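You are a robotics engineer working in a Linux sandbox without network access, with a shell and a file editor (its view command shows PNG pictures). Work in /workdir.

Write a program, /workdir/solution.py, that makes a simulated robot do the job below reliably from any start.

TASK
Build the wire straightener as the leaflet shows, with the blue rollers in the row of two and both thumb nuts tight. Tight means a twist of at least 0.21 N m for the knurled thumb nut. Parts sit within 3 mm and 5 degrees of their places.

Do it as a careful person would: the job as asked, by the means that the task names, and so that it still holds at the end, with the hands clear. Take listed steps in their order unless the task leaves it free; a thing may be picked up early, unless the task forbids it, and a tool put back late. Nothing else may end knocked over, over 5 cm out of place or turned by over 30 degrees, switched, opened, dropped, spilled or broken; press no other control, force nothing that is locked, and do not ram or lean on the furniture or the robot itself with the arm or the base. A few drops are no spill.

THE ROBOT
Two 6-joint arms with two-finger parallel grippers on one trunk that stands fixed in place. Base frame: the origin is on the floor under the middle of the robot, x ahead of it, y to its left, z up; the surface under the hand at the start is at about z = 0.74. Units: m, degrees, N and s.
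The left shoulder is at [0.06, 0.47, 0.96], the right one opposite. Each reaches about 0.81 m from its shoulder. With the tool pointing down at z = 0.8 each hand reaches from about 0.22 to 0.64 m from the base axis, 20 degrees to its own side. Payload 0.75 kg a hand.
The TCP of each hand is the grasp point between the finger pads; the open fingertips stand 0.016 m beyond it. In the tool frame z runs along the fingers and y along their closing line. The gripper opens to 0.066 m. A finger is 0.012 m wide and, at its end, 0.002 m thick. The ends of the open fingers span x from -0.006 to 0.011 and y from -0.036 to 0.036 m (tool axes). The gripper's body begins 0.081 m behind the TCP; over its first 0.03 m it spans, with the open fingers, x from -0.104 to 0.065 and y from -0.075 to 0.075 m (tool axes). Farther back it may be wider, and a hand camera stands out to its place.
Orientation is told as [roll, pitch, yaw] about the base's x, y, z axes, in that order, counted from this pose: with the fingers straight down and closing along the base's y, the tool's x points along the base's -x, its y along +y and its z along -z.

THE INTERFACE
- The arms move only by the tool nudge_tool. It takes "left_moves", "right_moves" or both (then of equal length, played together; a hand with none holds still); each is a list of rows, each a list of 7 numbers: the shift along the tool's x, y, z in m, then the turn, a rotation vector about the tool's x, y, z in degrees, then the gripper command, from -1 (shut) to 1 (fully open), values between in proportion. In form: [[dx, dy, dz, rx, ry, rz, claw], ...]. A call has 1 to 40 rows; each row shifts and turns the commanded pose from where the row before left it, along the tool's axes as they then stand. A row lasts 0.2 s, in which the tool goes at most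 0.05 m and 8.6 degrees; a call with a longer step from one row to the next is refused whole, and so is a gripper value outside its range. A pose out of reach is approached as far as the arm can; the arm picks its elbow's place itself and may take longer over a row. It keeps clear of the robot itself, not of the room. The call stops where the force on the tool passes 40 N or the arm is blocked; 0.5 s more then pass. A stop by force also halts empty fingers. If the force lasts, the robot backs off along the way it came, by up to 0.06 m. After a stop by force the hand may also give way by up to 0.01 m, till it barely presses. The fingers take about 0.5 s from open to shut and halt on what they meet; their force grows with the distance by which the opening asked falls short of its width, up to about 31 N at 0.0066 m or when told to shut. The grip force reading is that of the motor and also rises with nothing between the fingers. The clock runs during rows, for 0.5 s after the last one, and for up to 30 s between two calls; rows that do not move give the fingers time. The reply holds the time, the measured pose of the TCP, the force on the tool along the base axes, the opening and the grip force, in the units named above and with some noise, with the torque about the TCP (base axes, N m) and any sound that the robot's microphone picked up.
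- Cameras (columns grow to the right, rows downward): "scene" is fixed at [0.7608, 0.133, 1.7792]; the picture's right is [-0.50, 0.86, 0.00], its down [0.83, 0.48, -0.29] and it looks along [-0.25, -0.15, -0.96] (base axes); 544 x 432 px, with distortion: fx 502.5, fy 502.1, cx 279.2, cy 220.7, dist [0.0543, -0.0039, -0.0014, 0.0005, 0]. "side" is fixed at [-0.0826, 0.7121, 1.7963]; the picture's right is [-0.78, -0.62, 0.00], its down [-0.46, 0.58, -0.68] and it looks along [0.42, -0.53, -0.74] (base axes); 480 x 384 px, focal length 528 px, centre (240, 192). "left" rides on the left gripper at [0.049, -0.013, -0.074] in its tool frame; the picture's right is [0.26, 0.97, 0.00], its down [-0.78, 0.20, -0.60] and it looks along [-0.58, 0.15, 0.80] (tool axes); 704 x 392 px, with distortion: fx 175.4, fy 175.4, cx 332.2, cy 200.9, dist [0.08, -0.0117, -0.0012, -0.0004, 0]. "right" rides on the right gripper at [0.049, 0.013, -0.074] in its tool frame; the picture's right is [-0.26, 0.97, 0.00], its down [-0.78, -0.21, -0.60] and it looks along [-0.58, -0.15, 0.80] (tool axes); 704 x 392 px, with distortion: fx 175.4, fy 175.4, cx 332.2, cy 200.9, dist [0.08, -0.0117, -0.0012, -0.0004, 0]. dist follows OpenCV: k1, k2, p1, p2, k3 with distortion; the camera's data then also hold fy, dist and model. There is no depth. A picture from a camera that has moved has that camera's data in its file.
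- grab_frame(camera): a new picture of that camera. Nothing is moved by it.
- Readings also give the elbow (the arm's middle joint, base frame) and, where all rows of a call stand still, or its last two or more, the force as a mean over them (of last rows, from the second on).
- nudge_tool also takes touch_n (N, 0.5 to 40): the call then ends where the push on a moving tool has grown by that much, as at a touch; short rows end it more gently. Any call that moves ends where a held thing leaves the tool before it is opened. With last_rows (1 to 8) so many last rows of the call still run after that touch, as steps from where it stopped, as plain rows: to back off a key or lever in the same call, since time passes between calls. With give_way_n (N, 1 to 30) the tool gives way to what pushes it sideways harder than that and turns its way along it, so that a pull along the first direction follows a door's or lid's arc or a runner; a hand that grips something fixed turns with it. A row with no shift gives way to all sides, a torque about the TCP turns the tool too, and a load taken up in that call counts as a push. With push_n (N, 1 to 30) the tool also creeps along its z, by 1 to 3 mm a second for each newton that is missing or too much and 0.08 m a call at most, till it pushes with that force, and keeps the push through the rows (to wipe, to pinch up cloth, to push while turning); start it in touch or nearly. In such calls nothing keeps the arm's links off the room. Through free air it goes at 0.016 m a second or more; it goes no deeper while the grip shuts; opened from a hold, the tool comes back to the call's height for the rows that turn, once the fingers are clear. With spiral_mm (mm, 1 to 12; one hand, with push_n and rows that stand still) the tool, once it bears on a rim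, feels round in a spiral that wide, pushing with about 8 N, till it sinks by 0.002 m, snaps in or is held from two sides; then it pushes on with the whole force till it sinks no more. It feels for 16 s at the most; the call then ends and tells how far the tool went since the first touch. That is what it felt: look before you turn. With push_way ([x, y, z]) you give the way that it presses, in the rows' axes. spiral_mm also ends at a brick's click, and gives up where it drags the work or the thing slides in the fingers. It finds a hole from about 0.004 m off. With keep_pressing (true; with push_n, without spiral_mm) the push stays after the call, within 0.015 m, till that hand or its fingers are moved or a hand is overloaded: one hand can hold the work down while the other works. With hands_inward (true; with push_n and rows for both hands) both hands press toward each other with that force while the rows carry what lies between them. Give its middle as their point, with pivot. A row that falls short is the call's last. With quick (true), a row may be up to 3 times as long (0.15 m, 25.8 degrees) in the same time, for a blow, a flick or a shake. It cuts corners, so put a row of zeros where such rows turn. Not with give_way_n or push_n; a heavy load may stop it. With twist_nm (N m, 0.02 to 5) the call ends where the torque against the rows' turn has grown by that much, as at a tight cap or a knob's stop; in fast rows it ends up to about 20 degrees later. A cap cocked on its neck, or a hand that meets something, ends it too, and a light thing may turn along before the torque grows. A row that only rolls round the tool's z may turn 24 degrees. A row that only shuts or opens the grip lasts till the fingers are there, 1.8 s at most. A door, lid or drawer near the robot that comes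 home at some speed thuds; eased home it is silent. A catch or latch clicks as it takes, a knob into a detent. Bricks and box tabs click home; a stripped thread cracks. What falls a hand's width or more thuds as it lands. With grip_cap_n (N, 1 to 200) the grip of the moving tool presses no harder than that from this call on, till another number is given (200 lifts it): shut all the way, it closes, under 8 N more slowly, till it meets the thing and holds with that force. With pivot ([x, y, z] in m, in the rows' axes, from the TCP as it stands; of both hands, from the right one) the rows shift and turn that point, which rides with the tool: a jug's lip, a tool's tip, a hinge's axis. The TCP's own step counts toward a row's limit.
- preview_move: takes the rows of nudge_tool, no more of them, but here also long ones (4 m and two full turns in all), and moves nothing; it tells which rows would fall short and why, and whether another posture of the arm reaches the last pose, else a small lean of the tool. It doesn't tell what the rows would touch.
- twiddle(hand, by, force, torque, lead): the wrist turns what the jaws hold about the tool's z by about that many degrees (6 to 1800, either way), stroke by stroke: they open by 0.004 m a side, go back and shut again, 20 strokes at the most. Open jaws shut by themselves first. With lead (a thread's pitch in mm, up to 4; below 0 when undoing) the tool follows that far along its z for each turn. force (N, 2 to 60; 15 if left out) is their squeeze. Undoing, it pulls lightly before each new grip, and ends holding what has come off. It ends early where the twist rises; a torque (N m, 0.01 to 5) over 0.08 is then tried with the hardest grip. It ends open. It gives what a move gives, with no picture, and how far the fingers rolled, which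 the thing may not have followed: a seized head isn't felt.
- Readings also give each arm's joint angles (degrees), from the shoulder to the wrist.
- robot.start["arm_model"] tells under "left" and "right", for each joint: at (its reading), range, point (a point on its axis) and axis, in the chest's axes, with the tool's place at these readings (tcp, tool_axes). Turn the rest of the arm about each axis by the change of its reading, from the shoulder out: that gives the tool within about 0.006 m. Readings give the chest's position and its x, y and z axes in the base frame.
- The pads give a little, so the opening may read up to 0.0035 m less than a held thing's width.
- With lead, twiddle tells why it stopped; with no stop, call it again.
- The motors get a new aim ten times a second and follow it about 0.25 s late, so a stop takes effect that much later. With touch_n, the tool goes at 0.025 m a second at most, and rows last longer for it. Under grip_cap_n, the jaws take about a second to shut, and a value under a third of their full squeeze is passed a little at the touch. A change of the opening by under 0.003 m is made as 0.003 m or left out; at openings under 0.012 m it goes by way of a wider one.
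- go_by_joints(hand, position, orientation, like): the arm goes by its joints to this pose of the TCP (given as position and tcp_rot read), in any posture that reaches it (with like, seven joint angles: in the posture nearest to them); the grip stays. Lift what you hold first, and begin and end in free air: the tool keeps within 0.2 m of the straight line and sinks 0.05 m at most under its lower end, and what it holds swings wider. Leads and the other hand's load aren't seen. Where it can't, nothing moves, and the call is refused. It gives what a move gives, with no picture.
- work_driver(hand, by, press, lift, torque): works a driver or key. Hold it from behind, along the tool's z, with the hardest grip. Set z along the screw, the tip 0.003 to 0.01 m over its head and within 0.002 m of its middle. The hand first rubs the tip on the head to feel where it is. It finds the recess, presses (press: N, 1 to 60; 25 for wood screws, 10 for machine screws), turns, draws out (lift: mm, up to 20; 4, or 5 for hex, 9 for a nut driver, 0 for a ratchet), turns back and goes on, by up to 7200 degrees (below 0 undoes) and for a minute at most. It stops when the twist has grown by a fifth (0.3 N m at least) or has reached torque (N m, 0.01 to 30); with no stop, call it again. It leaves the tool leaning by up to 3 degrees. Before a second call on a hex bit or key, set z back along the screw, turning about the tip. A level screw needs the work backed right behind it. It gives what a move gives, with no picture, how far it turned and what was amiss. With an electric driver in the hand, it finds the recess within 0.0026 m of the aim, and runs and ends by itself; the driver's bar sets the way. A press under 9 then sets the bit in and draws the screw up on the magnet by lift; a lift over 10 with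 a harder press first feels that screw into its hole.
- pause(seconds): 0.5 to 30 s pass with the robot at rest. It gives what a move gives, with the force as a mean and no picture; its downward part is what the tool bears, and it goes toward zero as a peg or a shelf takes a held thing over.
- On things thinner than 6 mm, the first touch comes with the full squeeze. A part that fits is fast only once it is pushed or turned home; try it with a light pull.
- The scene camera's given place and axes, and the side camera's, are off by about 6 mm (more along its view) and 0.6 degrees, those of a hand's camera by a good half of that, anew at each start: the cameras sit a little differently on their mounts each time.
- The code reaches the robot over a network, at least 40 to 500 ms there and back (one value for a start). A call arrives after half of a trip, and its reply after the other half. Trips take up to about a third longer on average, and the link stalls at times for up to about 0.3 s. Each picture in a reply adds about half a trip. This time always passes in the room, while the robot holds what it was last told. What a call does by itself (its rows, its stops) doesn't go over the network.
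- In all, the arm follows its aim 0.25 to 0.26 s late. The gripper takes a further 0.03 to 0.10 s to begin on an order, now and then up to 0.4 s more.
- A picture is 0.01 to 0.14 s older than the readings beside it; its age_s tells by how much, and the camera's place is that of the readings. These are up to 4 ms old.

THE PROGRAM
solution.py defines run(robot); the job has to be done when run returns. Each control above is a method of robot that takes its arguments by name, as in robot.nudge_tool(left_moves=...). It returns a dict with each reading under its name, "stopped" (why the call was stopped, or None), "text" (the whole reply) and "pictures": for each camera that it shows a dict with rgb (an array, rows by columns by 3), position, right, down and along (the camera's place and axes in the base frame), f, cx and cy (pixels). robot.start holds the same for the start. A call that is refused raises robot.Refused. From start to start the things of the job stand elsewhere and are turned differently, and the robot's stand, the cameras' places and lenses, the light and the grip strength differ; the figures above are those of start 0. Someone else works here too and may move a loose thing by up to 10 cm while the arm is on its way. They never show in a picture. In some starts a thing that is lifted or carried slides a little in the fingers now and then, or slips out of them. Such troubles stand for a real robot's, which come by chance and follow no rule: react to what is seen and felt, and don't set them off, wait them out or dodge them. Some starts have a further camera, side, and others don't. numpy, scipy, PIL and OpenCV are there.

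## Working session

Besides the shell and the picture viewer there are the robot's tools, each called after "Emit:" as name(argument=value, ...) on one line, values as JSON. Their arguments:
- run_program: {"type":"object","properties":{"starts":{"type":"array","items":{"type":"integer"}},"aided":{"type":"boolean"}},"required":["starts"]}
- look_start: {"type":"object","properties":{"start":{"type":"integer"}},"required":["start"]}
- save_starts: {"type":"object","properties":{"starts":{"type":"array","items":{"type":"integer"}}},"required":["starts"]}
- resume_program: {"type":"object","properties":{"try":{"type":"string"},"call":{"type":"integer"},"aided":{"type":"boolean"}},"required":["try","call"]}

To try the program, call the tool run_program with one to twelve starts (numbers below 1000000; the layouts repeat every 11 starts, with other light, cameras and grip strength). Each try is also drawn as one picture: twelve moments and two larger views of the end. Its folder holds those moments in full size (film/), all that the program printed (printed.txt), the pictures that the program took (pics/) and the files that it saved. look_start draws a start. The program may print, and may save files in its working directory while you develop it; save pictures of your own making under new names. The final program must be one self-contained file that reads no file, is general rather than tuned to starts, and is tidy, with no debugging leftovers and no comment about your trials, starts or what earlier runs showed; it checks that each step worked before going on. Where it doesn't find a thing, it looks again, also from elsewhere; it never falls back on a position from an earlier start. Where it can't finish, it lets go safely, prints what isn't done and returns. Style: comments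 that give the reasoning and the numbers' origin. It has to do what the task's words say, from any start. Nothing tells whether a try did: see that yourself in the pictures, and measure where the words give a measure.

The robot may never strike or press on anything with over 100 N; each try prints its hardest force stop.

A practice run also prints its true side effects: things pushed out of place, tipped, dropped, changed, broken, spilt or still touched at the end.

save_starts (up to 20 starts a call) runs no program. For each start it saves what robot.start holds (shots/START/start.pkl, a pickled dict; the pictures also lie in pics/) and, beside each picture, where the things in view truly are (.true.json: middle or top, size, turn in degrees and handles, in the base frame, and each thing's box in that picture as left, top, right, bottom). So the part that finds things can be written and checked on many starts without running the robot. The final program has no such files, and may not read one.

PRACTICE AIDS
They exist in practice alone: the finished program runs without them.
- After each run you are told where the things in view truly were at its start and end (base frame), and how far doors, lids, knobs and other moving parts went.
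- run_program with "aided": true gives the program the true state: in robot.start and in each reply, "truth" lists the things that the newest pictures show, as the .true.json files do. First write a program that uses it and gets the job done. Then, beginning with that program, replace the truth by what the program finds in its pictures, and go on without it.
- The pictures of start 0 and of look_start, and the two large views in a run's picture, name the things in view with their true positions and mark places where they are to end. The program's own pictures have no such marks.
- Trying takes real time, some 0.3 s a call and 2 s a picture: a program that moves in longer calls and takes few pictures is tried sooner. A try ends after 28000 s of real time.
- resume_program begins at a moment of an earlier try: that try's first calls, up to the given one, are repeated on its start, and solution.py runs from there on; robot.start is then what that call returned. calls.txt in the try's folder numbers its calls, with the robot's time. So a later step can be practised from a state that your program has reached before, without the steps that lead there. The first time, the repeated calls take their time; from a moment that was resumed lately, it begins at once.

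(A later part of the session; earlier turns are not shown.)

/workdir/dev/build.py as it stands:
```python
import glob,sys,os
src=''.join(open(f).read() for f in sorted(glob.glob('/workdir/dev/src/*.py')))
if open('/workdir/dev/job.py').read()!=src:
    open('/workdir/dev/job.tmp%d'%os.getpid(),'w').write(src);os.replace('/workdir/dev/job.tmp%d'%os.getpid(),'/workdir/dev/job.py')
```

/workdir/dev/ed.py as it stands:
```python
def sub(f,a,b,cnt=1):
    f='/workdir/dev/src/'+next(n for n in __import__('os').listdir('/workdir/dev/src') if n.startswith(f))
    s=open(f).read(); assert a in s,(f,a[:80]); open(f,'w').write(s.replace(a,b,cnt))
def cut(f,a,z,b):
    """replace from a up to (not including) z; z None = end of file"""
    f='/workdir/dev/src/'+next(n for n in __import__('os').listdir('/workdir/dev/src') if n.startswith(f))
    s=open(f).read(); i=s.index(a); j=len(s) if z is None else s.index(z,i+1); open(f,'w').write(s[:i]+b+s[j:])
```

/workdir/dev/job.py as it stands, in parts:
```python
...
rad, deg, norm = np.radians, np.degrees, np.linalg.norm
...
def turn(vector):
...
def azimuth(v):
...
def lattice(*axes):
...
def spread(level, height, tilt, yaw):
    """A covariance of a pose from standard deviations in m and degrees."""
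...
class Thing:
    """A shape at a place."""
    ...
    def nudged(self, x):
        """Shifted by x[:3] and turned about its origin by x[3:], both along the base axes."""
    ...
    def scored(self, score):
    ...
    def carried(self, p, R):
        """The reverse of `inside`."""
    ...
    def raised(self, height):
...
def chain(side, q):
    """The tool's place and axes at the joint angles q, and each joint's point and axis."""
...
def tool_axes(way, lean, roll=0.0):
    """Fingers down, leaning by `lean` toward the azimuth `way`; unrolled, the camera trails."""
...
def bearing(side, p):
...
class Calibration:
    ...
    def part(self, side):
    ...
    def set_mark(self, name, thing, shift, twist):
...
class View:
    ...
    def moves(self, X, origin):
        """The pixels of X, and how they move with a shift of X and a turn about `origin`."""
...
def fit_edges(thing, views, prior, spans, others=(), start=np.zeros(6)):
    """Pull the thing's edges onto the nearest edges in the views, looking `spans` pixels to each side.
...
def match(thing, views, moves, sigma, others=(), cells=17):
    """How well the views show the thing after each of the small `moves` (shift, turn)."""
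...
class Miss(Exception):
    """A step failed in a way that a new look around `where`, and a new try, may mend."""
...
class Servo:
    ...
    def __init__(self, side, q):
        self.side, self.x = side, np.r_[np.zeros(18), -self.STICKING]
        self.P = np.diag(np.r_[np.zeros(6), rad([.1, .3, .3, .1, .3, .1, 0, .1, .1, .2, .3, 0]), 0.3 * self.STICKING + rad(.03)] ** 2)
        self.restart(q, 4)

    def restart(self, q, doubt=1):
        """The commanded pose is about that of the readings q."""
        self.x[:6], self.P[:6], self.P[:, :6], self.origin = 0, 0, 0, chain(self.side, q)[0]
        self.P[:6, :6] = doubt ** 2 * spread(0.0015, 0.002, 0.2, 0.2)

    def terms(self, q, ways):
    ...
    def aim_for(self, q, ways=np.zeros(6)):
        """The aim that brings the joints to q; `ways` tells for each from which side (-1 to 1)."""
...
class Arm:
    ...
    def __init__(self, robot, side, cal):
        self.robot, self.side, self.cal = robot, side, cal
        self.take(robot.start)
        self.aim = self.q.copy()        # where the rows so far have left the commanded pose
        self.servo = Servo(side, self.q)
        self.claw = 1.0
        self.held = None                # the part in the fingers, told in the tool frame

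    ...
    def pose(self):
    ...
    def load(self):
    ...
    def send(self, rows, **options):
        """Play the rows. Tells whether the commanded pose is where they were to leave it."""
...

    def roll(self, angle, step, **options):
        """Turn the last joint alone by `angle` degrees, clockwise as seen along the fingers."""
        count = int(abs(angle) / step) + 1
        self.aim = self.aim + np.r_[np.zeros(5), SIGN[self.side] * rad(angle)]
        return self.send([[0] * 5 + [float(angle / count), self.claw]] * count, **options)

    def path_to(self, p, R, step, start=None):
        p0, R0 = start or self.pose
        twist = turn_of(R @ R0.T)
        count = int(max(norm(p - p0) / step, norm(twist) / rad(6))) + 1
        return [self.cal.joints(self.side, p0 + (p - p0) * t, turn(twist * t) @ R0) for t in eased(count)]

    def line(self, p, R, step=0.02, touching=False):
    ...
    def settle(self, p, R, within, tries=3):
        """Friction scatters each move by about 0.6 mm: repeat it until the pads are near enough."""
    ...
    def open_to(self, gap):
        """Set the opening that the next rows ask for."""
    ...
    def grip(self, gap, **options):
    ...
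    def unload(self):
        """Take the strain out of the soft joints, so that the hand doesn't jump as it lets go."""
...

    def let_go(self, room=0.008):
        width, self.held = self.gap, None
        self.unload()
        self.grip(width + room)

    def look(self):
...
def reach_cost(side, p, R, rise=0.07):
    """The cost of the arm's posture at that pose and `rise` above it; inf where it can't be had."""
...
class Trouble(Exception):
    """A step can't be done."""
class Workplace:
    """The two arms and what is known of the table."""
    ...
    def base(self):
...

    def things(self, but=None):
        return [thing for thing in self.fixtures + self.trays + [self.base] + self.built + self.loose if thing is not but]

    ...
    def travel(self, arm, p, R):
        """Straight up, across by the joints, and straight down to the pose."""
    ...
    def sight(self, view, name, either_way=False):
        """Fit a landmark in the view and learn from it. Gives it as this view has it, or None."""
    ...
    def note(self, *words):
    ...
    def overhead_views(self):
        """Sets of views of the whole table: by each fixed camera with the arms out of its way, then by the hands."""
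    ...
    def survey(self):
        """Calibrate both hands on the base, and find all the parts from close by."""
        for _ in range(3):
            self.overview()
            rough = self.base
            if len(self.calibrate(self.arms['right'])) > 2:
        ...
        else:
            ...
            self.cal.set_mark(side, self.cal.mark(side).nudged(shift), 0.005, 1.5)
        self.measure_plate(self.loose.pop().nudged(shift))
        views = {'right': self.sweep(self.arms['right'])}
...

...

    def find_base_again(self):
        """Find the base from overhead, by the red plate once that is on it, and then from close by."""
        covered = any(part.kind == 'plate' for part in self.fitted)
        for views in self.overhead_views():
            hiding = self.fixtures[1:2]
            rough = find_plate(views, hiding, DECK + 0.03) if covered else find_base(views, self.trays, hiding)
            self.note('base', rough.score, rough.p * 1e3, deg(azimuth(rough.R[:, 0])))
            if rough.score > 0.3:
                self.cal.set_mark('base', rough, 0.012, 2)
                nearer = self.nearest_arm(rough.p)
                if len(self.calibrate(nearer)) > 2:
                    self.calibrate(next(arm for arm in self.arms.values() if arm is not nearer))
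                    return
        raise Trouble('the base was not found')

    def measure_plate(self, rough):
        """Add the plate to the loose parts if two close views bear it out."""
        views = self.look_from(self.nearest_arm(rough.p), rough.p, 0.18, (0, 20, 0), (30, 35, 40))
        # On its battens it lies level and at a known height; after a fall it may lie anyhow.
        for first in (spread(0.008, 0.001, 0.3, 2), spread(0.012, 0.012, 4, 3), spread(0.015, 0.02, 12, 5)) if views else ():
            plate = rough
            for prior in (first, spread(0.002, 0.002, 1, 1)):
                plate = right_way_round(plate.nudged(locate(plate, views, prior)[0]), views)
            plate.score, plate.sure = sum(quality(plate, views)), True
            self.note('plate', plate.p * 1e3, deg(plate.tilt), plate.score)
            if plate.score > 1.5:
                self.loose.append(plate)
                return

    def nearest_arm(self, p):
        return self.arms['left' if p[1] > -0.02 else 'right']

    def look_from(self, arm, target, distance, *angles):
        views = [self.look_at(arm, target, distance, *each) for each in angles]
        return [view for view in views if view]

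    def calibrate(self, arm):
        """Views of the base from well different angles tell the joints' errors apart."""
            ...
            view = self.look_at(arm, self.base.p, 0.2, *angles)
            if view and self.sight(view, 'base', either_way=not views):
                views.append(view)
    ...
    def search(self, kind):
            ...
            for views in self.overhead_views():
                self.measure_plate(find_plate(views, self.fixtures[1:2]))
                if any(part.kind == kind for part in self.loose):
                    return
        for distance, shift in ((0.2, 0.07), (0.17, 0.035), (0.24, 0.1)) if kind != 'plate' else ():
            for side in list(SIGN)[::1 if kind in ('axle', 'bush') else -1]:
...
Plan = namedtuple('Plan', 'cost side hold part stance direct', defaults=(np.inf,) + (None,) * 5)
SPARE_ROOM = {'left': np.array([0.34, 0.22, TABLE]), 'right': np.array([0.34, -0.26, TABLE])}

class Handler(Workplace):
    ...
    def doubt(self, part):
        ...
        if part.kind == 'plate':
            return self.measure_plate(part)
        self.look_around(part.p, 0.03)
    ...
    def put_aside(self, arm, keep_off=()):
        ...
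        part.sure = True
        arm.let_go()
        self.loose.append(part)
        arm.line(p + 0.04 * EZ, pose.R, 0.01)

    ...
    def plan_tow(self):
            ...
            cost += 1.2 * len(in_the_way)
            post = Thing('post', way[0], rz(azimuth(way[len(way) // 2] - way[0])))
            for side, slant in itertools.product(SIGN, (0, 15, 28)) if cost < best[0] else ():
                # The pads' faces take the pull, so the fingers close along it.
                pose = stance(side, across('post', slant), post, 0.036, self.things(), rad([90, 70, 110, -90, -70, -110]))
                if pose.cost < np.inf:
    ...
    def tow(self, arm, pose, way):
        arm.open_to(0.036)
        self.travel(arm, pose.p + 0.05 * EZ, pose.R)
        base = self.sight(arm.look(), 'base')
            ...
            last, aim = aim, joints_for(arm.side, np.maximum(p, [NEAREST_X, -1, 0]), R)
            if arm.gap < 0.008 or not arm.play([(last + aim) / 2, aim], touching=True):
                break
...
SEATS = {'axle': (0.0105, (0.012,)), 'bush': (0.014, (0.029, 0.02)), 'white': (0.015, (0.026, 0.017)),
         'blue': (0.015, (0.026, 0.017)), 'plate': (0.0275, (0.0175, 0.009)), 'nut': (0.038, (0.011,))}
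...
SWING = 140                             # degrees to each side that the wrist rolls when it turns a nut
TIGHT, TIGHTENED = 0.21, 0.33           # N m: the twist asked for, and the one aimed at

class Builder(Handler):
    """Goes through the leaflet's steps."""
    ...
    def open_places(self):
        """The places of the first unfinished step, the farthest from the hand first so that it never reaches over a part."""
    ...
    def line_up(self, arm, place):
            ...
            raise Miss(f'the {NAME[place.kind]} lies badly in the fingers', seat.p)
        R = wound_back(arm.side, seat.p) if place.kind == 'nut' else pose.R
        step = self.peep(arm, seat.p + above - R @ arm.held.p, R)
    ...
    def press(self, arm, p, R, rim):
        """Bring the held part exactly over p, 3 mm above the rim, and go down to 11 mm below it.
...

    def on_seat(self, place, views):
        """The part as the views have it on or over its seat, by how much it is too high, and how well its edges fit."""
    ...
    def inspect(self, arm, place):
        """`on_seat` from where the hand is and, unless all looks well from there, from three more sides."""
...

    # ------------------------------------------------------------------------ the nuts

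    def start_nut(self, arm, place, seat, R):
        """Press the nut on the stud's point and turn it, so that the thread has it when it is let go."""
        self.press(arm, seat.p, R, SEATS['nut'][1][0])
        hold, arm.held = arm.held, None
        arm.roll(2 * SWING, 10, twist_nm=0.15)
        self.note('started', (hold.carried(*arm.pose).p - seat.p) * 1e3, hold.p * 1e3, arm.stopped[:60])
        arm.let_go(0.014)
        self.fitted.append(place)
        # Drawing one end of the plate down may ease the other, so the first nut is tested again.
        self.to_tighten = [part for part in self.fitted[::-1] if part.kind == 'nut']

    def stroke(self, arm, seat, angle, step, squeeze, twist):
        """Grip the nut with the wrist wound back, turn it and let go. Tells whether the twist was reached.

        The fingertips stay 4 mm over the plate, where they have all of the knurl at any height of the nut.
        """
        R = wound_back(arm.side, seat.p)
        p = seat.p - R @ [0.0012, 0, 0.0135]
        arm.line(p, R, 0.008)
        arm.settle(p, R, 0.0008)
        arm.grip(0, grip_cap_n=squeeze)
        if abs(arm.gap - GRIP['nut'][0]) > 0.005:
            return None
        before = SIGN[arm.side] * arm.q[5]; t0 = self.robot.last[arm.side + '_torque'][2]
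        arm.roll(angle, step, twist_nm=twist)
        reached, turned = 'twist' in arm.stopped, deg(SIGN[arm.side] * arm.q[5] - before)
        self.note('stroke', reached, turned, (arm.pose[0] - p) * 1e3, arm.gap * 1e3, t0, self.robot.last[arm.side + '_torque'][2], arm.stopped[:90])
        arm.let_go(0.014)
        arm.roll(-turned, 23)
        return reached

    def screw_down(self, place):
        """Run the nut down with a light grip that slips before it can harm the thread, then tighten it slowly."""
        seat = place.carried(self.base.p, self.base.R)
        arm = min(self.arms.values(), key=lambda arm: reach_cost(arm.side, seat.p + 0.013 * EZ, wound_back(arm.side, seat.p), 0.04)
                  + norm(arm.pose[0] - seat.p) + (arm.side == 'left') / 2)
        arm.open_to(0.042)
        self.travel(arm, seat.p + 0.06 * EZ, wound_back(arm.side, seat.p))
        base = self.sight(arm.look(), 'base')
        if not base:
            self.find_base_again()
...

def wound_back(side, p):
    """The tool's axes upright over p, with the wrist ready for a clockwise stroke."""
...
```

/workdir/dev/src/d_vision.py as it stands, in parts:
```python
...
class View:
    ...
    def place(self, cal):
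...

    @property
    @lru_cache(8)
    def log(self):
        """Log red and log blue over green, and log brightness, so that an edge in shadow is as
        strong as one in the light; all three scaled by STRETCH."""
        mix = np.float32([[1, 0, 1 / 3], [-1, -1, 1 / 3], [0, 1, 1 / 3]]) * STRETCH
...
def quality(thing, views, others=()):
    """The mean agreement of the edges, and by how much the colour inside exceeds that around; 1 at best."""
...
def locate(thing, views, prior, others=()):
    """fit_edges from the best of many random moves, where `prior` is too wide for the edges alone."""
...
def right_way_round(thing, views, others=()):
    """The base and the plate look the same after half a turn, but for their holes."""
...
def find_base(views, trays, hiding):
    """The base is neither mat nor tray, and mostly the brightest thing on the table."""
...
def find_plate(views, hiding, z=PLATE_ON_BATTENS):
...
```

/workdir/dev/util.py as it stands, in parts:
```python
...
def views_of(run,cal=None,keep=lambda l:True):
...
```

```bash
cd /workdir; for s in 29 11; do echo ==== $s; grep -v " part \|!!\|stroke\| sight \|towing" runs/017_start$s/notes.txt | awk '/== cp/{c++} c>=1' | cut -c1-130 | head -42; done
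```

```text
==== 29
== cp 76 t100 fitted 0 cpu 47
76 t100 tow 3.18 left [553.1  23.1 758. ] [285.  -5. 758.] [369.7 -45.8 758. ] -26 [0.3 0.4 0.1] []
95 t159 base 0.69 [448. -57. 758.] 132
== cp 116 t200 fitted 0 cpu 49
116 t200 tow 1.07 left [403.7   0.2 758. ] [285.  25. 758.] [364.7 -24.9 758. ] -32 [0.3 0.1 0.1] []
136 t230 base 0.69 [394. -39. 758.] 148
== cp 157 t271 fitted 0 cpu 50
157 t271 plan plate [ 600.1 -325.9  769.9] 1.84 True 0.47 right -0.00 True
160 t279 again plate [ 602.  -322.7  772.3] [1.9 3.1 2.4] 1.40 0.93 0.99
163 t284 gripped 52 [-0.6 -0.8  1. ]
165 t288 hold 0.85 [ 0.1 -0.3  2.1] [-0.2  0.2  0.4]
165 t288 hover [-1.7 -1.4 -3.9] 0.52
171 t297 peck 17.50 [-0.1 -0.2 17.6] [-0.9 -0.4  5. ]
176 t304 peck 9.00 [-0.4 -0.4 11.8] [0.1 0.5 2.6]
177 t306 down [0.1 0.6 2.5]
178 t307 down [-0.1  0.6  1.7]
179 t309 down [-0.1  0.5  0.1]
183 t314 seated plate [0.2 0.9 0.3] 0.89 0.92 0.97
== cp 183 t314 fitted 1 cpu 50
183 t314 plan nut [ 483.1 -425.2  765.3] 0.08 True 2.02 right -0.00 True
185 t319 again nut [ 482.  -424.7  766. ] [-1.1  0.5  0.7] 0.03 0.90 0.66
189 t325 gripped 27 [-0.9  0.7 -1. ]
191 t332 hold 0.77 [ 0.3 -0.4  0.9] [ 0.1  0.3 -0. ]
191 t332 hover [-0.3  1.1 -0.6] 0.25
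197 t341 peck 11.00 [ 0.9 -0.3 14.2] [0.  0.6 7.3]
198 t348 started [-1.   0.8  6.2] [ 0.6 -0.4 10.9] 
== cp 200 t350 fitted 2 cpu 50
276 t493 seated nut [0.1 0.4 0.6] 0.44 0.89 0.78
== cp 276 t493 fitted 2 cpu 51
304 t532 seated nut [ 0.   0.1 11.9] 0.05 0.08 0.00
311 t542 seated nut [0.1 0.3 0.1] 0.45 0.14 -0.01
311 t542 MISS the thumb nut did not stay on its post [492.8 -97.5 796.1]
== cp 311 t542 fitted 1 cpu 51
== cp 325 t554 fitted 1 cpu 53
325 t554 plan nut [ 473.4 -365.1  765.4] 0.53 True 2.07 right -0.00 True
327 t558 again nut [ 469.3 -357.9  765.3] [-4.1  7.2 -0.1] 0.52 0.27 0.05
347 t580 again blue [ 536.4 -297.6  766.2] [-1.4  0.9  0.4] 0.66 0.88 0.78
347 t580 again white [ 531.1 -395.7  766.9] [-1.4  0.6  0.8] 1.15 0.87 0.79
347 t580 again white [ 449.2 -308.7  766.3] [-1.   0.2  0.2] 1.17 0.83 0.70
== cp 347 t580 fitted 1 cpu 56
347 t580 plan nut [ 512.9 -335.3  765.3] 0.15 True 2.01 right -0.00 True
349 t585 again nut [ 513.1 -335.3  765.7] [0.2 0.  0.4] 0.23 0.90 0.60
==== 11
== cp 76 t135 fitted 0 cpu 43
76 t135 tow 3.33 left [480.3  80.  758. ] [285.  10. 758.] [371.5 -26.7 758. ] -23 [0.8 0.2 0.1] []
102 t212 base 0.84 [379. -21. 758.] 156
== cp 123 t263 fitted 0 cpu 44
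123 t263 plan plate [ 604.8 -318.3  772.9] 2.41 True 0.55 right -12.00 True
126 t273 again plate [ 604.3 -315.8  770.2] [-0.5  2.5 -2.7] 2.18 0.94 0.58
130 t281 gripped 52 [-0.3  1.2 -1.8]
132 t286 hold 0.88 [ 0.2 -0.1  0.7] [-1.4  1.5 -0.1]
132 t286 hover [-1.  -0.1 -2. ] 1.81
138 t297 peck 17.50 [ 0.  -0.6 18. ] [-0.2  0.4  6.6]
143 t306 peck 9.00 [ 0.1  0.5 11.9] [-0.4  0.4  1.9]
144 t308 down [-0.2  0.8  1.8]
145 t310 down [0.4 1.2 1.7]
146 t313 down [0.6 1.5 1.2]
150 t318 seated plate [ 0.  -0.5  2. ] 0.59 0.90 0.59
== cp 150 t318 fitted 1 cpu 44
150 t318 plan nut [ 484.3 -419.9  765.3] 0.06 True 2.10 right -0.00 True
152 t323 again nut [ 484.4 -419.7  765.1] [ 0.1  0.2 -0.2] 0.07 0.88 0.62
154 t328 gripped 27 [-0.4 -0.7 -0.9]
156 t335 hold 0.74 [ 0.3 -0.4  0.2] [ 0.2  0.2 -0. ]
156 t335 hover [-1.1 -0.6  0.7] 0.27
160 t344 peck 11.00 [-0.2 -0.5 14.6] [-0.2  0.9  9.3]
161 t350 started [-0.7  0.3  7.8] [ 1.1 -0.4 10.3] 
== cp 163 t354 fitted 2 cpu 45
275 t578 seated nut [ 0.2 -0.3 10.1] 0.17 0.16 -0.00
282 t592 seated nut [0.5 0.2 0.5] 0.32 0.17 0.00
282 t592 MISS the thumb nut did not stay on its post [470.5 -64.2 796.5]
== cp 282 t592 fitted 1 cpu 46
== cp 296 t608 fitted 1 cpu 47
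296 t608 plan nut [ 474.2 -360.   765.4] 0.53 True 2.15 right -0.00 True
298 t613 again nut [ 473.7 -359.2  766. ] [-0.4  0.8  0.6] 0.56 0.90 0.62
302 t621 gripped 26 [-1.3 -0.3 -1.4]
304 t628 hold 0.63 [-0.5 -0.4  1.3] [ 0.  -0.2  0. ]
306 t635 hold 0.78 [-0.   0.1 -0.2] [-0.1  1.3  0. ]
307 t638 aside nut [ 337.5 -260.7  747.3] 1.94 -1.02
312 t648 base 0.21 [ 460. -537.  788.] 0.00
313 t648 base 0.74 [385. -21. 788.] 164
373 t753 base 0.79 [388. -12. 788.] 168
== cp 395 t806 fitted 1 cpu 50
STOPPED the base cannot be brought within reach v/devjob.py", line 63, in devrun
    w.build()
    ~~~~~~~^^
```

```bash
cd /workdir/dev; cat > sv.py <<'E'
from util import *
for run in sys.argv[1:]:
    M=[m for m in pickle.load(open(f'/workdir/runs/{run}/moves.pkl','rb')) if m['side']=='right'];last=None;k=0;shown=0;E={}
    for m in M:
        if last is None or norm(m['origin']-last)>0: k=0
        last=m['origin'];k+=1
        e=(chain('right',m['q']+m['error'])[0]-chain('right',m['q'])[0])*1e3
        E.setdefault(min(k,8),[]).append(e)
        if k<=4 and shown<22 and len(E[1])>1 and run==sys.argv[1]: shown+=1;print(k,e,m['ways'],m['x'][:3]*1e3,deg(m['x'][-6:]).round(2).tolist(),deg(m['x'][6:12]).round(2).tolist())
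    for k in E: print(run,k,len(E[k]),np.mean(E[k],0),np.std(E[k],0))
E
python3 sv.py 017_start27 017_start8
```

```text
1 [-0.2  1.6  1.5] [-1. -1.  1.  1.  1.  1.] [0. 0. 0.] [-0.22, -0.86, -0.56, -0.1, 0.01, -0.31] [-0.07, -0.46, 0.1, -0.05, 0.07, -0.01]
2 [0.7 1.3 0.1] [ 1.  1. -1. -1. -1.  1.] [0.4 3.7 4. ] [-0.22, -0.86, -0.56, -0.09, 0.01, -0.31] [-0.03, -0.55, 0.11, 0.08, 0.07, -0.04]
3 [-0.6 -0.3  0.6] [-1. -1.  1.  1. -1.  1.] [1.7 4.2 5.4] [-0.21, -0.84, -0.55, -0.09, 0.02, -0.31] [-0.05, -0.35, 0.07, 0.05, 0.09, -0.02]
4 [-0.2  0.7 -0.3] [ 1. -1.  1. -1.  1.  1.] [2.1 4.3 6.2] [-0.21, -0.84, -0.55, -0.09, 0.01, -0.3] [-0.05, -0.37, 0.09, 0.05, 0.09, 0.04]
1 [ 3.2  2.8 11.1] [-1.   1.   1.   1.   0.7 -1. ] [0. 0. 0.] [-0.22, -0.83, -0.47, -0.08, -0.05, -0.31] [-0.08, -0.18, 0.14, 0.19, -0.1, -0.09]
2 [ 2.5  2.3 10.4] [-0.8  1.   0.2  1.   1.   1. ] [ 1.2 -0.6  4.7] [-0.22, -0.83, -0.47, -0.08, -0.05, -0.31] [0.02, -0.28, 0.11, 0.16, -0.11, -0.12]
3 [1.8 1.4 5.8] [-0.   1.   1.   0.3  0.7  1. ] [ 1.6 -0.6  7.1] [-0.22, -0.84, -0.47, -0.08, -0.05, -0.32] [0.03, -0.34, 0.1, 0.15, -0.12, -0.14]
4 [0.9 1.3 3.4] [-0.2  1.   1.   1.  -0.7 -1. ] [ 1.9 -0.2  8.1] [-0.22, -0.84, -0.48, -0.08, -0.05, -0.31] [0.02, -0.38, 0.08, 0.15, -0.12, -0.13]
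1 [2.  0.1 4.7] [ 1.   1.   1.   0.6 -0.4 -0.2] [0. 0. 0.] [-0.22, -0.84, -0.48, -0.08, -0.04, -0.32] [0.08, -0.46, -0.06, 0.15, -0.11, 0.04]
2 [1.5 1.7 4.8] [ 1.  1.  1.  1. -1.  1.] [ 0.8 -0.5  2.2] [-0.22, -0.84, -0.48, -0.08, -0.04, -0.32] [0.07, -0.51, -0.08, 0.14, -0.11, 0.02]
3 [1.4 1.8 6.3] [-0.6  1.   0.1  0.8  1.   1. ] [ 1.7 -0.5  2.9] [-0.22, -0.84, -0.48, -0.09, -0.04, -0.32] [0.13, -0.56, -0.11, 0.13, -0.14, -0.02]
4 [0.3 1.6 3.4] [-0.7  1.   1.   0.5 -1.  -1. ] [ 1.5 -0.5  3.9] [-0.22, -0.84, -0.48, -0.09, -0.04, -0.32] [0.12, -0.58, -0.11, 0.13, -0.12, -0.01]
1 [-0.7 -0.2  6.6] [ 1.  1.  1.  1. -1.  1.] [0. 0. 0.] [-0.22, -0.85, -0.48, -0.09, -0.04, -0.32] [0.12, -0.6, -0.11, 0.14, -0.14, -0.01]
2 [2.1 2.  5.3] [-0.4  1.   0.  -0.1 -1.   1. ] [-0.4 -0.9  4.7] [-0.22, -0.85, -0.48, -0.09, -0.04, -0.32] [0.15, -0.65, -0.1, 0.13, -0.1, -0.04]
3 [-0.1  0.4  3.2] [-0.6  1.  -0.2  1.   1.   1. ] [ 0.1 -0.7  5.6] [-0.22, -0.85, -0.48, -0.09, -0.04, -0.32] [0.16, -0.69, -0.13, 0.13, -0.14, -0.06]
4 [-0.2  0.1  3.1] [-0.4  1.   0.9 -0.3 -1.   1. ] [ 0.1 -0.8  6.3] [-0.22, -0.85, -0.48, -0.09, -0.03, -0.32] [0.17, -0.71, -0.13, 0.13, -0.12, -0.06]
1 [ 0.  -1.6  3.8] [ 1.  1. -1.  1.  1.  1.] [0. 0. 0.] [-0.22, -0.85, -0.48, -0.09, -0.03, -0.32] [0.17, -0.72, -0.13, 0.12, -0.09, -0.09]
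2 [0.2 0.8 4. ] [ 0.3  1.   1.   1.  -1.   1. ] [ 0.4 -1.5  3.5] [-0.22, -0.85, -0.48, -0.09, -0.03, -0.32] [0.19, -0.75, -0.11, 0.07, -0.05, -0.13]
3 [ 0.5 -0.   0.6] [-0.6  1.   1.  -0.2 -1.   1. ] [ 0.6 -1.6  4.7] [-0.22, -0.85, -0.48, -0.09, -0.03, -0.32] [0.2, -0.77, -0.12, 0.07, -0.04, -0.16]
1 [2.  0.9 5.6] [ 1.   1.  -1.  -0.5  1.   1. ] [0. 0. 0.] [-0.22, -0.85, -0.48, -0.09, -0.03, -0.32] [0.2, -0.77, -0.12, 0.07, -0.04, -0.17]
2 [2.7 0.5 3.7] [ 1.   1.   1.  -0.5 -1.   1. ] [0.9 0.1 2.4] [-0.22, -0.85, -0.48, -0.09, -0.03, -0.32] [0.19, -0.82, -0.15, 0.07, -0.05, -0.17]
3 [ 1.2 -0.3  3.3] [1.  1.  0.2 1.  1.  1. ] [1.6 0.1 3. ] [-0.22, -0.85, -0.48, -0.09, -0.03, -0.32] [0.18, -0.85, -0.17, 0.06, -0.08, -0.18]
017_start27 1 76 [ 0.2 -0.1  1.3] [5.9 4.6 2.1]
017_start27 2 66 [ 0.2 -0.1  0.6] [3.5 2.7 2.7]
017_start27 3 48 [0.2 0.1 0.8] [1.3 0.9 1.8]
017_start27 4 39 [-0.1  0.1  0.5] [1.1 1.3 1.9]
017_start27 5 9 [0.3 0.4 0.2] [0.8 1.1 1.6]
017_start27 6 7 [ 0.6 -0.   0.5] [0.7 0.8 0.8]
017_start27 7 5 [-0.7  1.1  1.1] [2.1 2.2 1.5]
017_start27 8 163 [-0.1 -0.1  0.1] [1.6 2.1 2.3]
017_start8 1 21 [ 0.7 -0.8  2.1] [3.1 4.  1.9]
017_start8 2 20 [ 0.9 -1.   0.5] [3.  3.6 3. ]
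017_start8 3 17 [ 1.  -0.6  1.1] [3.4 3.1 2.3]
017_start8 4 15 [ 1.2 -0.5  1. ] [3.5 2.5 2.4]
017_start8 5 3 [-17.   15.9  -0.3] [25.7 21.3  4.6]
017_start8 6 3 [-11.8  11.8   0.9] [18.5 15.   2.7]
017_start8 7 3 [1.3 0.3 1.4] [0.3 1.2 2. ]
017_start8 8 113 [-0.  -0.1 -0.1] [1.1 1.2 1.8]
```

```bash
cd /workdir/dev; python3 - <<'E'
from ed import *
sub('e_','''        """The commanded pose is about that of the readings q."""
        self.x[:6], self.P[:6], self.P[:, :6], self.origin = 0, 0, 0, chain(self.side, q)[0]
        self.P[:6, :6] = doubt ** 2 * spread(0.0015, 0.002, 0.2, 0.2)
''','''        """The commanded pose is unknown, but it keeps the joints at q. Gives the aim that would do so."""
        self.x[:6], self.P[:6], self.P[:, :6], self.origin = 0, 0, 0, chain(self.side, q)[0]
        self.P[:6, :6] = doubt ** 2 * spread(0.002, 0.004, 0.25, 0.25)
        return self.aim_for(q)
''')
sub('e_','self.restart(q, 4)','self.restart(q, 2.5)')
sub('e_','''                self.aim = self.q.copy()
                self.servo.restart(self.q)
''','''                self.aim = self.servo.restart(self.q)
''')
cut('e_','    def roll(self','    def path_to','''    def roll(self, angle, step, **options):
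        """Turn the last joint alone by `angle` degrees, clockwise as seen along the fingers.

        Tells whether the `twist_nm` among the options stopped it.
        """
        count = int(abs(angle) / step) + 1
        self.aim = self.aim + np.r_[np.zeros(5), SIGN[self.side] * rad(angle)]
        self.send([[0] * 5 + [float(angle / count), self.claw]] * count, **options)
        return 'torque grew' in self.stopped

''')
sub('e_','''    def let_go(self, room=0.008):
        width, self.held = self.gap, None
        self.unload()
        self.grip(width + room)
''','''    def let_go(self, gap=None):
        gap, self.held = gap or self.gap + 0.008, None
        self.unload()
        self.grip(gap)
''')
# towing by the stud or nut
sub('h_','''            post = Thing('post', way[0], rz(azimuth(way[len(way) // 2] - way[0])))
''','''            # With the plate on, the handle is what stands out of it: the stud or its nut.
            post = Thing('post', way[0] + 0.027 * self.covered * EZ, rz(azimuth(way[len(way) // 2] - way[0])))
''')
sub('h_',"post, 0.036, self.things()","post, WIDE, self.things()")
sub('h_','''        arm.open_to(0.036)
        self.travel(arm, pose.p + 0.05''','''        arm.open_to(WIDE)
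        self.travel(arm, pose.p + 0.05''')
sub('h_','if arm.gap < 0.008 or not','if arm.gap < 0.003 or not')
sub('h_','''        arm.let_go()
        arm.grip(0.04)
''','''        arm.let_go(WIDE)
''')
sub('h_','''SPARE_ROOM =''','''WIDE = 0.042                            # the opening round a post or nut: 7 mm to each side of the knurl
SPARE_ROOM =''')
sub('g_','''    def things(self''','''    @property
    def covered(self):
        return any(part.kind == 'plate' for part in self.fitted)

    def things(self''')
cut('g_','    def find_base_again','    def nearest_arm','''    def find_base_again(self):
        """Find the base from overhead and then from close by; once the red plate is on it, by that."""
        for views in self.overhead_views():
            hiding = self.fixtures[1:2]
            rough = find_plate(views, hiding, DECK + 0.03) if self.covered else find_base(views, self.trays, hiding)
            self.note('base', rough.score, rough.p * 1e3, deg(azimuth(rough.R[:, 0])))
            if rough.score > 0.3 and self.covered:
                rough = self.measure_plate(rough.raised(DECK + SEATS['plate'][0] - rough.p[2]))
            if rough and rough.score > 0.3:
                self.cal.set_mark('base', rough, *((0.003, 1) if self.covered else (0.012, 2)))
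                nearer = self.nearest_arm(rough.p)
                if len(self.calibrate(nearer)) > 2:
                    self.calibrate(next(arm for arm in self.arms.values() if arm is not nearer))
                    return
        raise Trouble('the base was not found')

    def measure_plate(self, rough):
        """The plate as two close views have it, or None if they don't bear it out."""
        views = self.look_from(self.nearest_arm(rough.p), rough.p, 0.18, (0, 20, 0), (30, 35, 40))
        # On its battens it lies level and at a known height; after a fall it may lie anyhow.
        for first in (spread(0.008, 0.001, 0.3, 2), spread(0.012, 0.012, 4, 3), spread(0.015, 0.02, 12, 5)) if views else ():
            plate = rough
            for prior in (first, spread(0.002, 0.002, 1, 1)):
                plate = right_way_round(plate.nudged(locate(plate, views, prior)[0]), views)
            plate.score, plate.sure = sum(quality(plate, views)), True
            self.note('plate', plate.p * 1e3, deg(plate.tilt), plate.score)
            if plate.score > 1.5:
                return plate
        return None

    def add_plate(self, rough):
        plate = self.measure_plate(rough)
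        self.loose += [plate] if plate else []
        return plate

''')
sub('g_','self.measure_plate(self.loose.pop().nudged(shift))','self.add_plate(self.loose.pop().nudged(shift))')
sub('g_','''                self.measure_plate(find_plate(views, self.fixtures[1:2]))
                if any(part.kind == kind for part in self.loose):
                    return
''','''                if self.add_plate(find_plate(views, self.fixtures[1:2])):
                    return
''')
sub('h_','return self.measure_plate(part)','self.add_plate(part)\n            return')
sub('g_',"if view and self.sight(view, 'base', either_way=not views):","if view and self.sight(view, 'base', either_way=not views and not self.covered):")
cut('h_','    def start_nut','def wound_back','''    def start_nut(self, arm, place, seat, R):
        """Press the nut on the stud's point and turn it, so that the thread has it when it is let go."""
        self.press(arm, seat.p, R, SEATS['nut'][1][0])
        hold, arm.held = arm.held, None
        arm.roll(2 * SWING, 10, twist_nm=0.15)
        self.note('started', (hold.carried(*arm.pose).p - seat.p) * 1e3, hold.p * 1e3, arm.stopped[:60])
        arm.let_go(WIDE)
        self.fitted.append(place)
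        # Drawing one end of the plate down may ease the other, so the first nut is tested again.
        self.to_tighten = [part for part in self.fitted[::-1] if part.kind == 'nut']

    def stroke(self, arm, nut, start, angle, step, **stop):
        """Grip the nut with the wrist at `start` degrees, turn it and let go. Tells whether `stop` ended the turn.

        The fingertips reach 2 mm past the knurl. It lies 2 mm off the wrist's axis toward the pads' middle,
        since a slipping hand rolls off it to the side that it began on.
        """
        grasp = np.array([0.002, 0, 0.0135])
        arm.settle(nut.p - arm.pose[1] @ grasp, arm.pose[1], 0.004, 1)
        arm.roll(start - deg(SIGN[arm.side] * arm.q[5]), 23)
        R = upright_over(arm.side, nut.p, start)
        arm.line(nut.p - R @ grasp, R, 0.008)
        arm.settle(nut.p - R @ grasp, R, 0.001, 4)
        arm.grip(0)
        if abs(arm.gap - GRIP['nut'][0]) > 0.005:
            arm.grip(WIDE)
            raise Miss('the thumb nut was not between the fingers', nut.p)
        e = (arm.pose[0] - nut.p + R @ grasp) @ R
        reached = arm.roll(angle, step, **stop)
        self.note('stroke', stop, reached, deg(SIGN[arm.side] * arm.q[5]) - start, e * 1e3, (arm.pose[0] - nut.p + arm.pose[1] @ grasp) @ arm.pose[1] * 1e3, arm.gap * 1e3, self.robot.last[arm.side + '_torque'][2], self.robot.last[arm.side + '_grip_force'])
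        arm.let_go(WIDE)
        return reached

    def screw_down(self, place):
        """Run the nut down in long strokes, then tighten it in short ones until the pads slip on it."""
        seat = place.carried(self.base.p, self.base.R)
        arm = min(self.arms.values(), key=lambda arm: (arm.side == 'left') / 2 + norm(arm.pose[0] - seat.p)
                  + reach_cost(arm.side, seat.p + 0.013 * EZ, upright_over(arm.side, seat.p, -SWING), 0.04))
        arm.open_to(WIDE)
        self.travel(arm, seat.p + 0.055 * EZ, upright_over(arm.side, seat.p, 0))
        nut, high = self.inspect(arm, place)
        if not nut:
            self.fitted.remove(place)
            self.to_tighten.remove(place)
            raise Miss('the thumb nut did not stay on its post', seat.p)
        R = upright_over(arm.side, nut.p, 0)
        self.travel(arm, nut.p + 0.03 * EZ, R)
        arm.line(nut.p - R @ PAD, R, 0.008)
        for _ in range(10):
            if self.stroke(arm, nut, -SWING, 2 * SWING, 15, twist_nm=0.12):
                break
            drop = np.clip(high, 0, PITCH * 2 * SWING / 360)
            nut, high = nut.raised(-drop), high - drop
        # How much the pads hold depends on how they meet the knurl, so each stroke begins at another angle.
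        starts = itertools.count(-60, 10)
        tight = any(self.stroke(arm, nut, next(starts), 30, 2, twist_nm=TESTED) for _ in range(8))
        # A stop makes the wrist spring back a little: end on strokes without one.
        for _ in range(3):
            self.stroke(arm, nut, next(starts), 30, 3)
        arm.line(arm.pose[0] + 0.045 * EZ, arm.pose[1], 0.012)
        nut, high = self.inspect(arm, place)
        if tight and nut and high < 0.004:
            self.to_tighten.remove(place)


''')
cut('h_','def wound_back',None,'''def upright_over(side, p, roll):
    """The tool's axes with the fingers straight down over p and the wrist at `roll` degrees."""
    return tool_axes(bearing(side, p), 0, rad(roll))


''')
sub('h_',"R = wound_back(arm.side, seat.p) if","R = upright_over(arm.side, seat.p, -SWING) if")
sub('h_',"TIGHT, TIGHTENED = 0.21, 0.33           # N m: the twist asked for, and the one aimed at","""PITCH = 0.00125                         # of the M8 studs
TESTED = 0.23                           # N m: a tenth over the twist asked for; the pads slip from about 0.25 on""")
E
grep -h "seated" ../runs/016_start*/notes.txt | awk '{print $4, $(NF-2), $(NF-1), $NF}' | sort | tr '\n' ';'; echo; grep -n "def quality" -A32 src/d_vision.py; grep -n "def seeds" -B3 -A42 src/d_vision.py
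```

```text
axle -0. -0.1 -0.1];axle -0. -0.1 -0.2];axle -0.1 -0.2 -0.2];axle -0.1 -0.2 -0.3];axle -0.2 -0.2 -0.3];axle -0.2 -0.3 -0.3];axle -0.2 -0.3 -0.3];axle -0.2 -0.4 -0.4];axle 0. -0. ];axle 0. 0. -0.];blue -0. -0.2 -0.3];blue 0.1 -0. -0.2];blue 0.5 0.2 0.1];blue 1.1 0.9 0.8];bush -0. -0.1 -0.1];bush -0.2 -0.3 -0.4];bush -0.2 -0.3 -0.5];bush -0.3 -0.4 -0.5];bush -0.4 -0.5 -0.6];bush -0.5 -0.6 -0.7];bush -0.8 -1. ];bush -0.9 -1. ];bush -0.9 -1.1 -1.1];bush 0. -0.1 -0.2];nut 1.9 1.5 1.1];nut 1.9 1.8 1.6];plate 0.8 0.7 0.7];white -0.1 -0.2 -0.3];white -0.2 -0.3 -0.4];white -0.2 -0.3 -0.4];white -0.4 -0.4 -0.6];white -0.4 -0.5 -0.6];white -0.7 -0.8 -0.8];
244:def quality(thing, views, others=()):
245-    """The mean agreement of the edges, and by how much the colour inside exceeds that around; 1 at best."""
246-    got, most = np.zeros(3), np.full(3, 1e-9)
247-    for view in views:
248-        u, _, directions, colours = template(thing, view, others, 29)
249-        if len(u):
250-            edges, like = agreement(view, thing.kind, 0.6, u, directions)
251-            free, faces = sample(view.free, u)[len(edges):], colours > 0
252-            got += edges.sum(), like[faces].sum(), like[~faces].sum()
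253-            most += len(edges), free[faces].sum(), free[~faces].sum()
254-    edges, inside, around = got / most
255-    return edges, (inside - around) / 2
256-
257-
258-def locate(thing, views, prior, others=()):
259-    """fit_edges from the best of many random moves, where `prior` is too wide for the edges alone."""
260-    draws = np.random.default_rng(0).multivariate_normal(np.zeros(6), prior, 1500)
261-    scatter = max(np.median(norm(view.moves(thing.world(thing.shape.skin[::7]), thing.p)[1] @ draws[:20].T, axis=1))
262-                  for view in views)
263-    starts, spans = [np.zeros(6)], [3, 2, 2]
264-    if scatter > 2:
265-        sigma = 1.5 if scatter < 8 else 3.0
266-        scores = np.concatenate([match(thing, views, part, sigma, others) for part in np.split(1.3 * draws, 3)])
267-        starts += list(1.3 * draws[np.argsort(-scores)[:2 if scatter < 8 else 6]])
268-        spans = [4, 3, 2, 2] if scatter < 8 else [8, 6, 4, 3, 2, 2]
269-    weight = np.linalg.inv(prior)
270-    fits = [fit_edges(thing, views, prior, spans, others, x) for x in starts]
271-    return max(fits, key=lambda fit: fit[2] - fit[0] @ weight @ fit[0] / 2)
272-
273-
274-# ============================================================================ finding things
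275-
276-CELL = 0.003
367-    return [Thing('cloth', middle + TABLE * EZ, shape=shape)]
368-
369-
370:def seeds(kind, views, open_ground):
371-    """Places where the views agree on a spot of that kind's colour, best first."""
372-    radius = {'axle': 0.007, 'bush': 0.01}.get(kind, 0.016)
373-    away = norm(lattice(*[np.arange(-12, 13) * CELL] * 2), axis=2)
374-    disc, ring = away < radius, (away > SHAPES[kind].radius + 0.003) & (away < SHAPES[kind].radius + 0.012)
375-    votes = [mosaic(views, lambda view: 0.5 + blur(view.likeness(kind), 1.5) / 2, z) for z in (0.748, 0.757, 0.768)]
376-    vote = cv2.filter2D(np.dstack(votes), -1, np.float32(disc / disc.sum() - 0.8 * ring / ring.sum())).max(2) * open_ground
377-    peaks = (vote > 0.15) & (vote >= cv2.dilate(vote, np.ones((9, 9), np.uint8)))
378-    return TOP[peaks][np.argsort(-vote[peaks])]
379-
380-
381-def best_views(p, views, others=(), count=3):
382-    """The nearest views that show the surroundings of p."""
383-    X = p + lattice(*[[-0.012, 0.012]] * 2, [0.0]).reshape(-1, 3)
384-
385-    def worth(view):
386-        shown = sample(view.free, view.pixel(X)) > 0
387-        for other in others:
388-            shown &= other.depth(view.p, X - view.p) > 0.9
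389-        return shown.mean() ** 2 / norm(view.p - p)
390-
391-    return [view for view in sorted(views, key=worth, reverse=True)[:count] if worth(view) > 1.5]
392-
393-
394-# The tilts (degrees) at which a part rests on a flat top, and those at which it may lean on an edge.
395-RESTING = {'axle': (0, 99), 'bush': (0, 100, 180), 'white': (0, 90), 'blue': (0, 90), 'nut': (0, 90, 180)}
396-LEANING = {'axle': (30, 55, 75, 120), 'bush': (30, 60, 130), 'white': (20, 42, 65), 'blue': (20, 42, 65), 'nut': (25, 55, 135)}
397-SYMMETRIC = ('white', 'blue')
398-
399-
400-def identify(kind, seed, views, levels, misfit, others=(), reach=0.012):
401-    """The pose of a part of that kind near `seed` that fits the views best, resting on one of the levels.
402-
403-    `misfit` tells by how many metres a pose goes against gravity or into other things.
404-    """
405-    steps = np.linspace(-reach, reach, 11)
406-    moves = np.pad(lattice(steps, steps).reshape(-1, 2), ((0, 0), (0, 4)))
407-    fits = []
408-    # A pose with fewer freedoms is the likelier one at an equal fit.
409-    for tilts, bonus in ((RESTING[kind][:1], 0.12), (RESTING[kind][1:], 0.06), (LEANING[kind], 0)):
410-        guesses = []
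411-        for level in levels:
412-            for tilt in tilts:
```

```bash
cd /workdir/dev; python3 - <<'E'
from ed import *
cut('h_','    def on_seat','    # ------------------------------------------------------------------------ the nuts','''    def on_seat(self, place, base, views):
        """The part as the views have it on or over its seat in that base, with its score, and by how much it is too high."""
        seat, others = place.carried(base.p, base.R), [base] * (place.kind != 'axle')
        others += [part.carried(base.p, base.R) for part in self.fitted if norm(part.p - place.p) > 0]
        raised = [seat.raised(z) for z in np.arange(0, SEATS[place.kind][1][0] + 0.002, 0.002)]
        moves = np.pad(lattice(*[np.linspace(-0.001, 0.001, 3)] * 2).reshape(-1, 2), ((0, 0), (0, 4)))
        part = max(raised, key=lambda part: match(part, views, moves, 0.8, others, 29).max())
        part = part.nudged(fit_edges(part, views, spread(0.0006, 0.001, 1, 0.3), [2, 2], others)[0])
        self.note('seated', part.kind, (part.p - seat.p) * 1e3, deg(part.tilt), *quality(part, views, others))
        return part.scored(sum(quality(part, views, others))), part.p[2] - seat.p[2]

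''')
E
cat > se.py <<'E'
from util import *
import re
for run in ('016_start10','016_start29'):
    ns=sorted(int(os.path.basename(f)[2:-4]) for f in glob.glob(f'/workdir/runs/{run}/cp*.pkl'));prev=0
    V={v.n:v for v in views_of(run,keep=lambda l:l['n'] in ns)}
    for n in ns:
        w=load(f'/workdir/runs/{run}/cp{n}.pkl');w.robot=Off;Workplace.note=lambda *a:None
        if len(w.fitted)==prev or n not in V: prev=len(w.fitted);continue
        prev=len(w.fitted);v=V[n];w.arms[v.side].held=None;base=w.sight(v,'base') or w.base;place=w.fitted[-1]
        def q(pl):
            part,high=Builder.on_seat(w,pl,base,[v]);oth=[base]*(pl.kind!='axle')+[p.carried(base.p,base.R) for p in w.fitted if norm(p.p-pl.p)>0]
            return '%s %.2f %.2f h%.1f'%(pl.kind,*quality(part,[v],oth),high*1e3)
        nxt={'axle':'bush','bush':'white' if place.p[1]>0 else 'blue'}.get(place.kind)
        neg=[Thing(nxt,np.r_[place.p[:2],SEATS[nxt][0]])] if nxt else []
        op=[p for p in Builder.open_places(w) if p.kind==place.kind];neg+=sorted(op,key=lambda p:norm(p.p-place.p))[:1]
        print(q(place),' | NEG ',' , '.join(q(p) for p in neg))
E
python3 se.py
```

```text
axle 0.51 -0.31 h-0.1  | NEG  bush 0.31 -0.02 h-0.1 , axle 0.13 0.07 h11.2
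axle 0.46 -0.14 h0.3  | NEG  bush 0.33 -0.01 h0.4 , axle 0.30 -0.13 h8.4
axle 0.50 -0.19 h3.0  | NEG  bush 0.35 -0.04 h1.6 , axle 0.13 -0.02 h4.2
axle 0.48 -0.27 h-1.0  | NEG  bush 0.29 -0.00 h-0.0 , axle 0.11 -0.04 h8.2
axle 0.52 -0.15 h3.2  | NEG  bush 0.38 -0.14 h-0.2
bush 0.71 0.71 h-0.0  | NEG  white 0.20 -0.16 h0.3 , bush 0.21 -0.01 h0.2
bush 0.74 0.79 h0.6  | NEG  blue 0.18 -0.00 h0.1 , bush 0.42 0.00 h0.1
bush 0.78 0.69 h1.9  | NEG  white 0.26 -0.16 h1.8 , bush 0.27 -0.00 h0.1
bush 0.76 0.69 h1.7  | NEG  blue 0.27 -0.00 h0.6 , bush 0.42 0.02 h25.5
bush 0.74 0.82 h1.6  | NEG  white 0.19 -0.11 h-0.3
white 0.64 -0.01 h-0.6  | NEG  white 0.15 -0.24 h7.7
white 0.63 0.08 h1.1  | NEG  white 0.16 -0.23 h-0.0
white 0.72 0.25 h0.9  | NEG  
blue 0.77 0.84 h0.5  | NEG  blue 0.33 -0.00 h0.8
blue 0.89 0.76 h1.8  | NEG  
plate 0.91 0.97 h1.2  | NEG  
nut 0.86 0.84 h2.0  | NEG  nut 0.30 0.01 h11.4
axle 0.56 -0.31 h-0.2  | NEG  bush 0.38 -0.01 h0.2 , axle 0.07 -0.01 h4.1
axle 0.53 -0.37 h-0.2  | NEG  bush 0.35 -0.00 h0.2 , axle 0.20 0.11 h4.0
axle 0.55 -0.40 h-0.6  | NEG  bush 0.34 -0.01 h0.3 , axle 0.11 -0.04 h8.1
axle 0.40 -0.28 h0.1  | NEG  bush 0.33 -0.23 h-0.0 , axle 0.18 -0.17 h12.3
axle 0.51 -0.35 h2.7  | NEG  bush 0.32 -0.00 h-0.4
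bush 0.73 0.82 h0.1  | NEG  white 0.18 -0.08 h0.7 , bush 0.28 -0.19 h0.1
bush 0.76 0.84 h1.7  | NEG  blue 0.23 -0.00 h-0.1 , bush 0.30 -0.00 h-0.3
bush 0.78 0.85 h1.6  | NEG  white 0.27 -0.00 h1.8 , bush 0.33 -0.23 h-0.1
bush 0.73 0.80 h1.6  | NEG  blue 0.29 0.00 h-0.2 , bush 0.37 0.02 h-0.8
bush 0.81 0.82 h0.4  | NEG  white 0.17 -0.04 h4.4
white 0.70 0.03 h0.9  | NEG  white 0.26 0.06 h3.6
white 0.67 0.33 h0.6  | NEG  white 0.19 0.02 h1.2
white 0.74 0.31 h0.9  | NEG  
blue 0.80 0.83 h0.4  | NEG  blue 0.25 -0.00 h0.4
blue 0.81 0.82 h1.0  | NEG  
```

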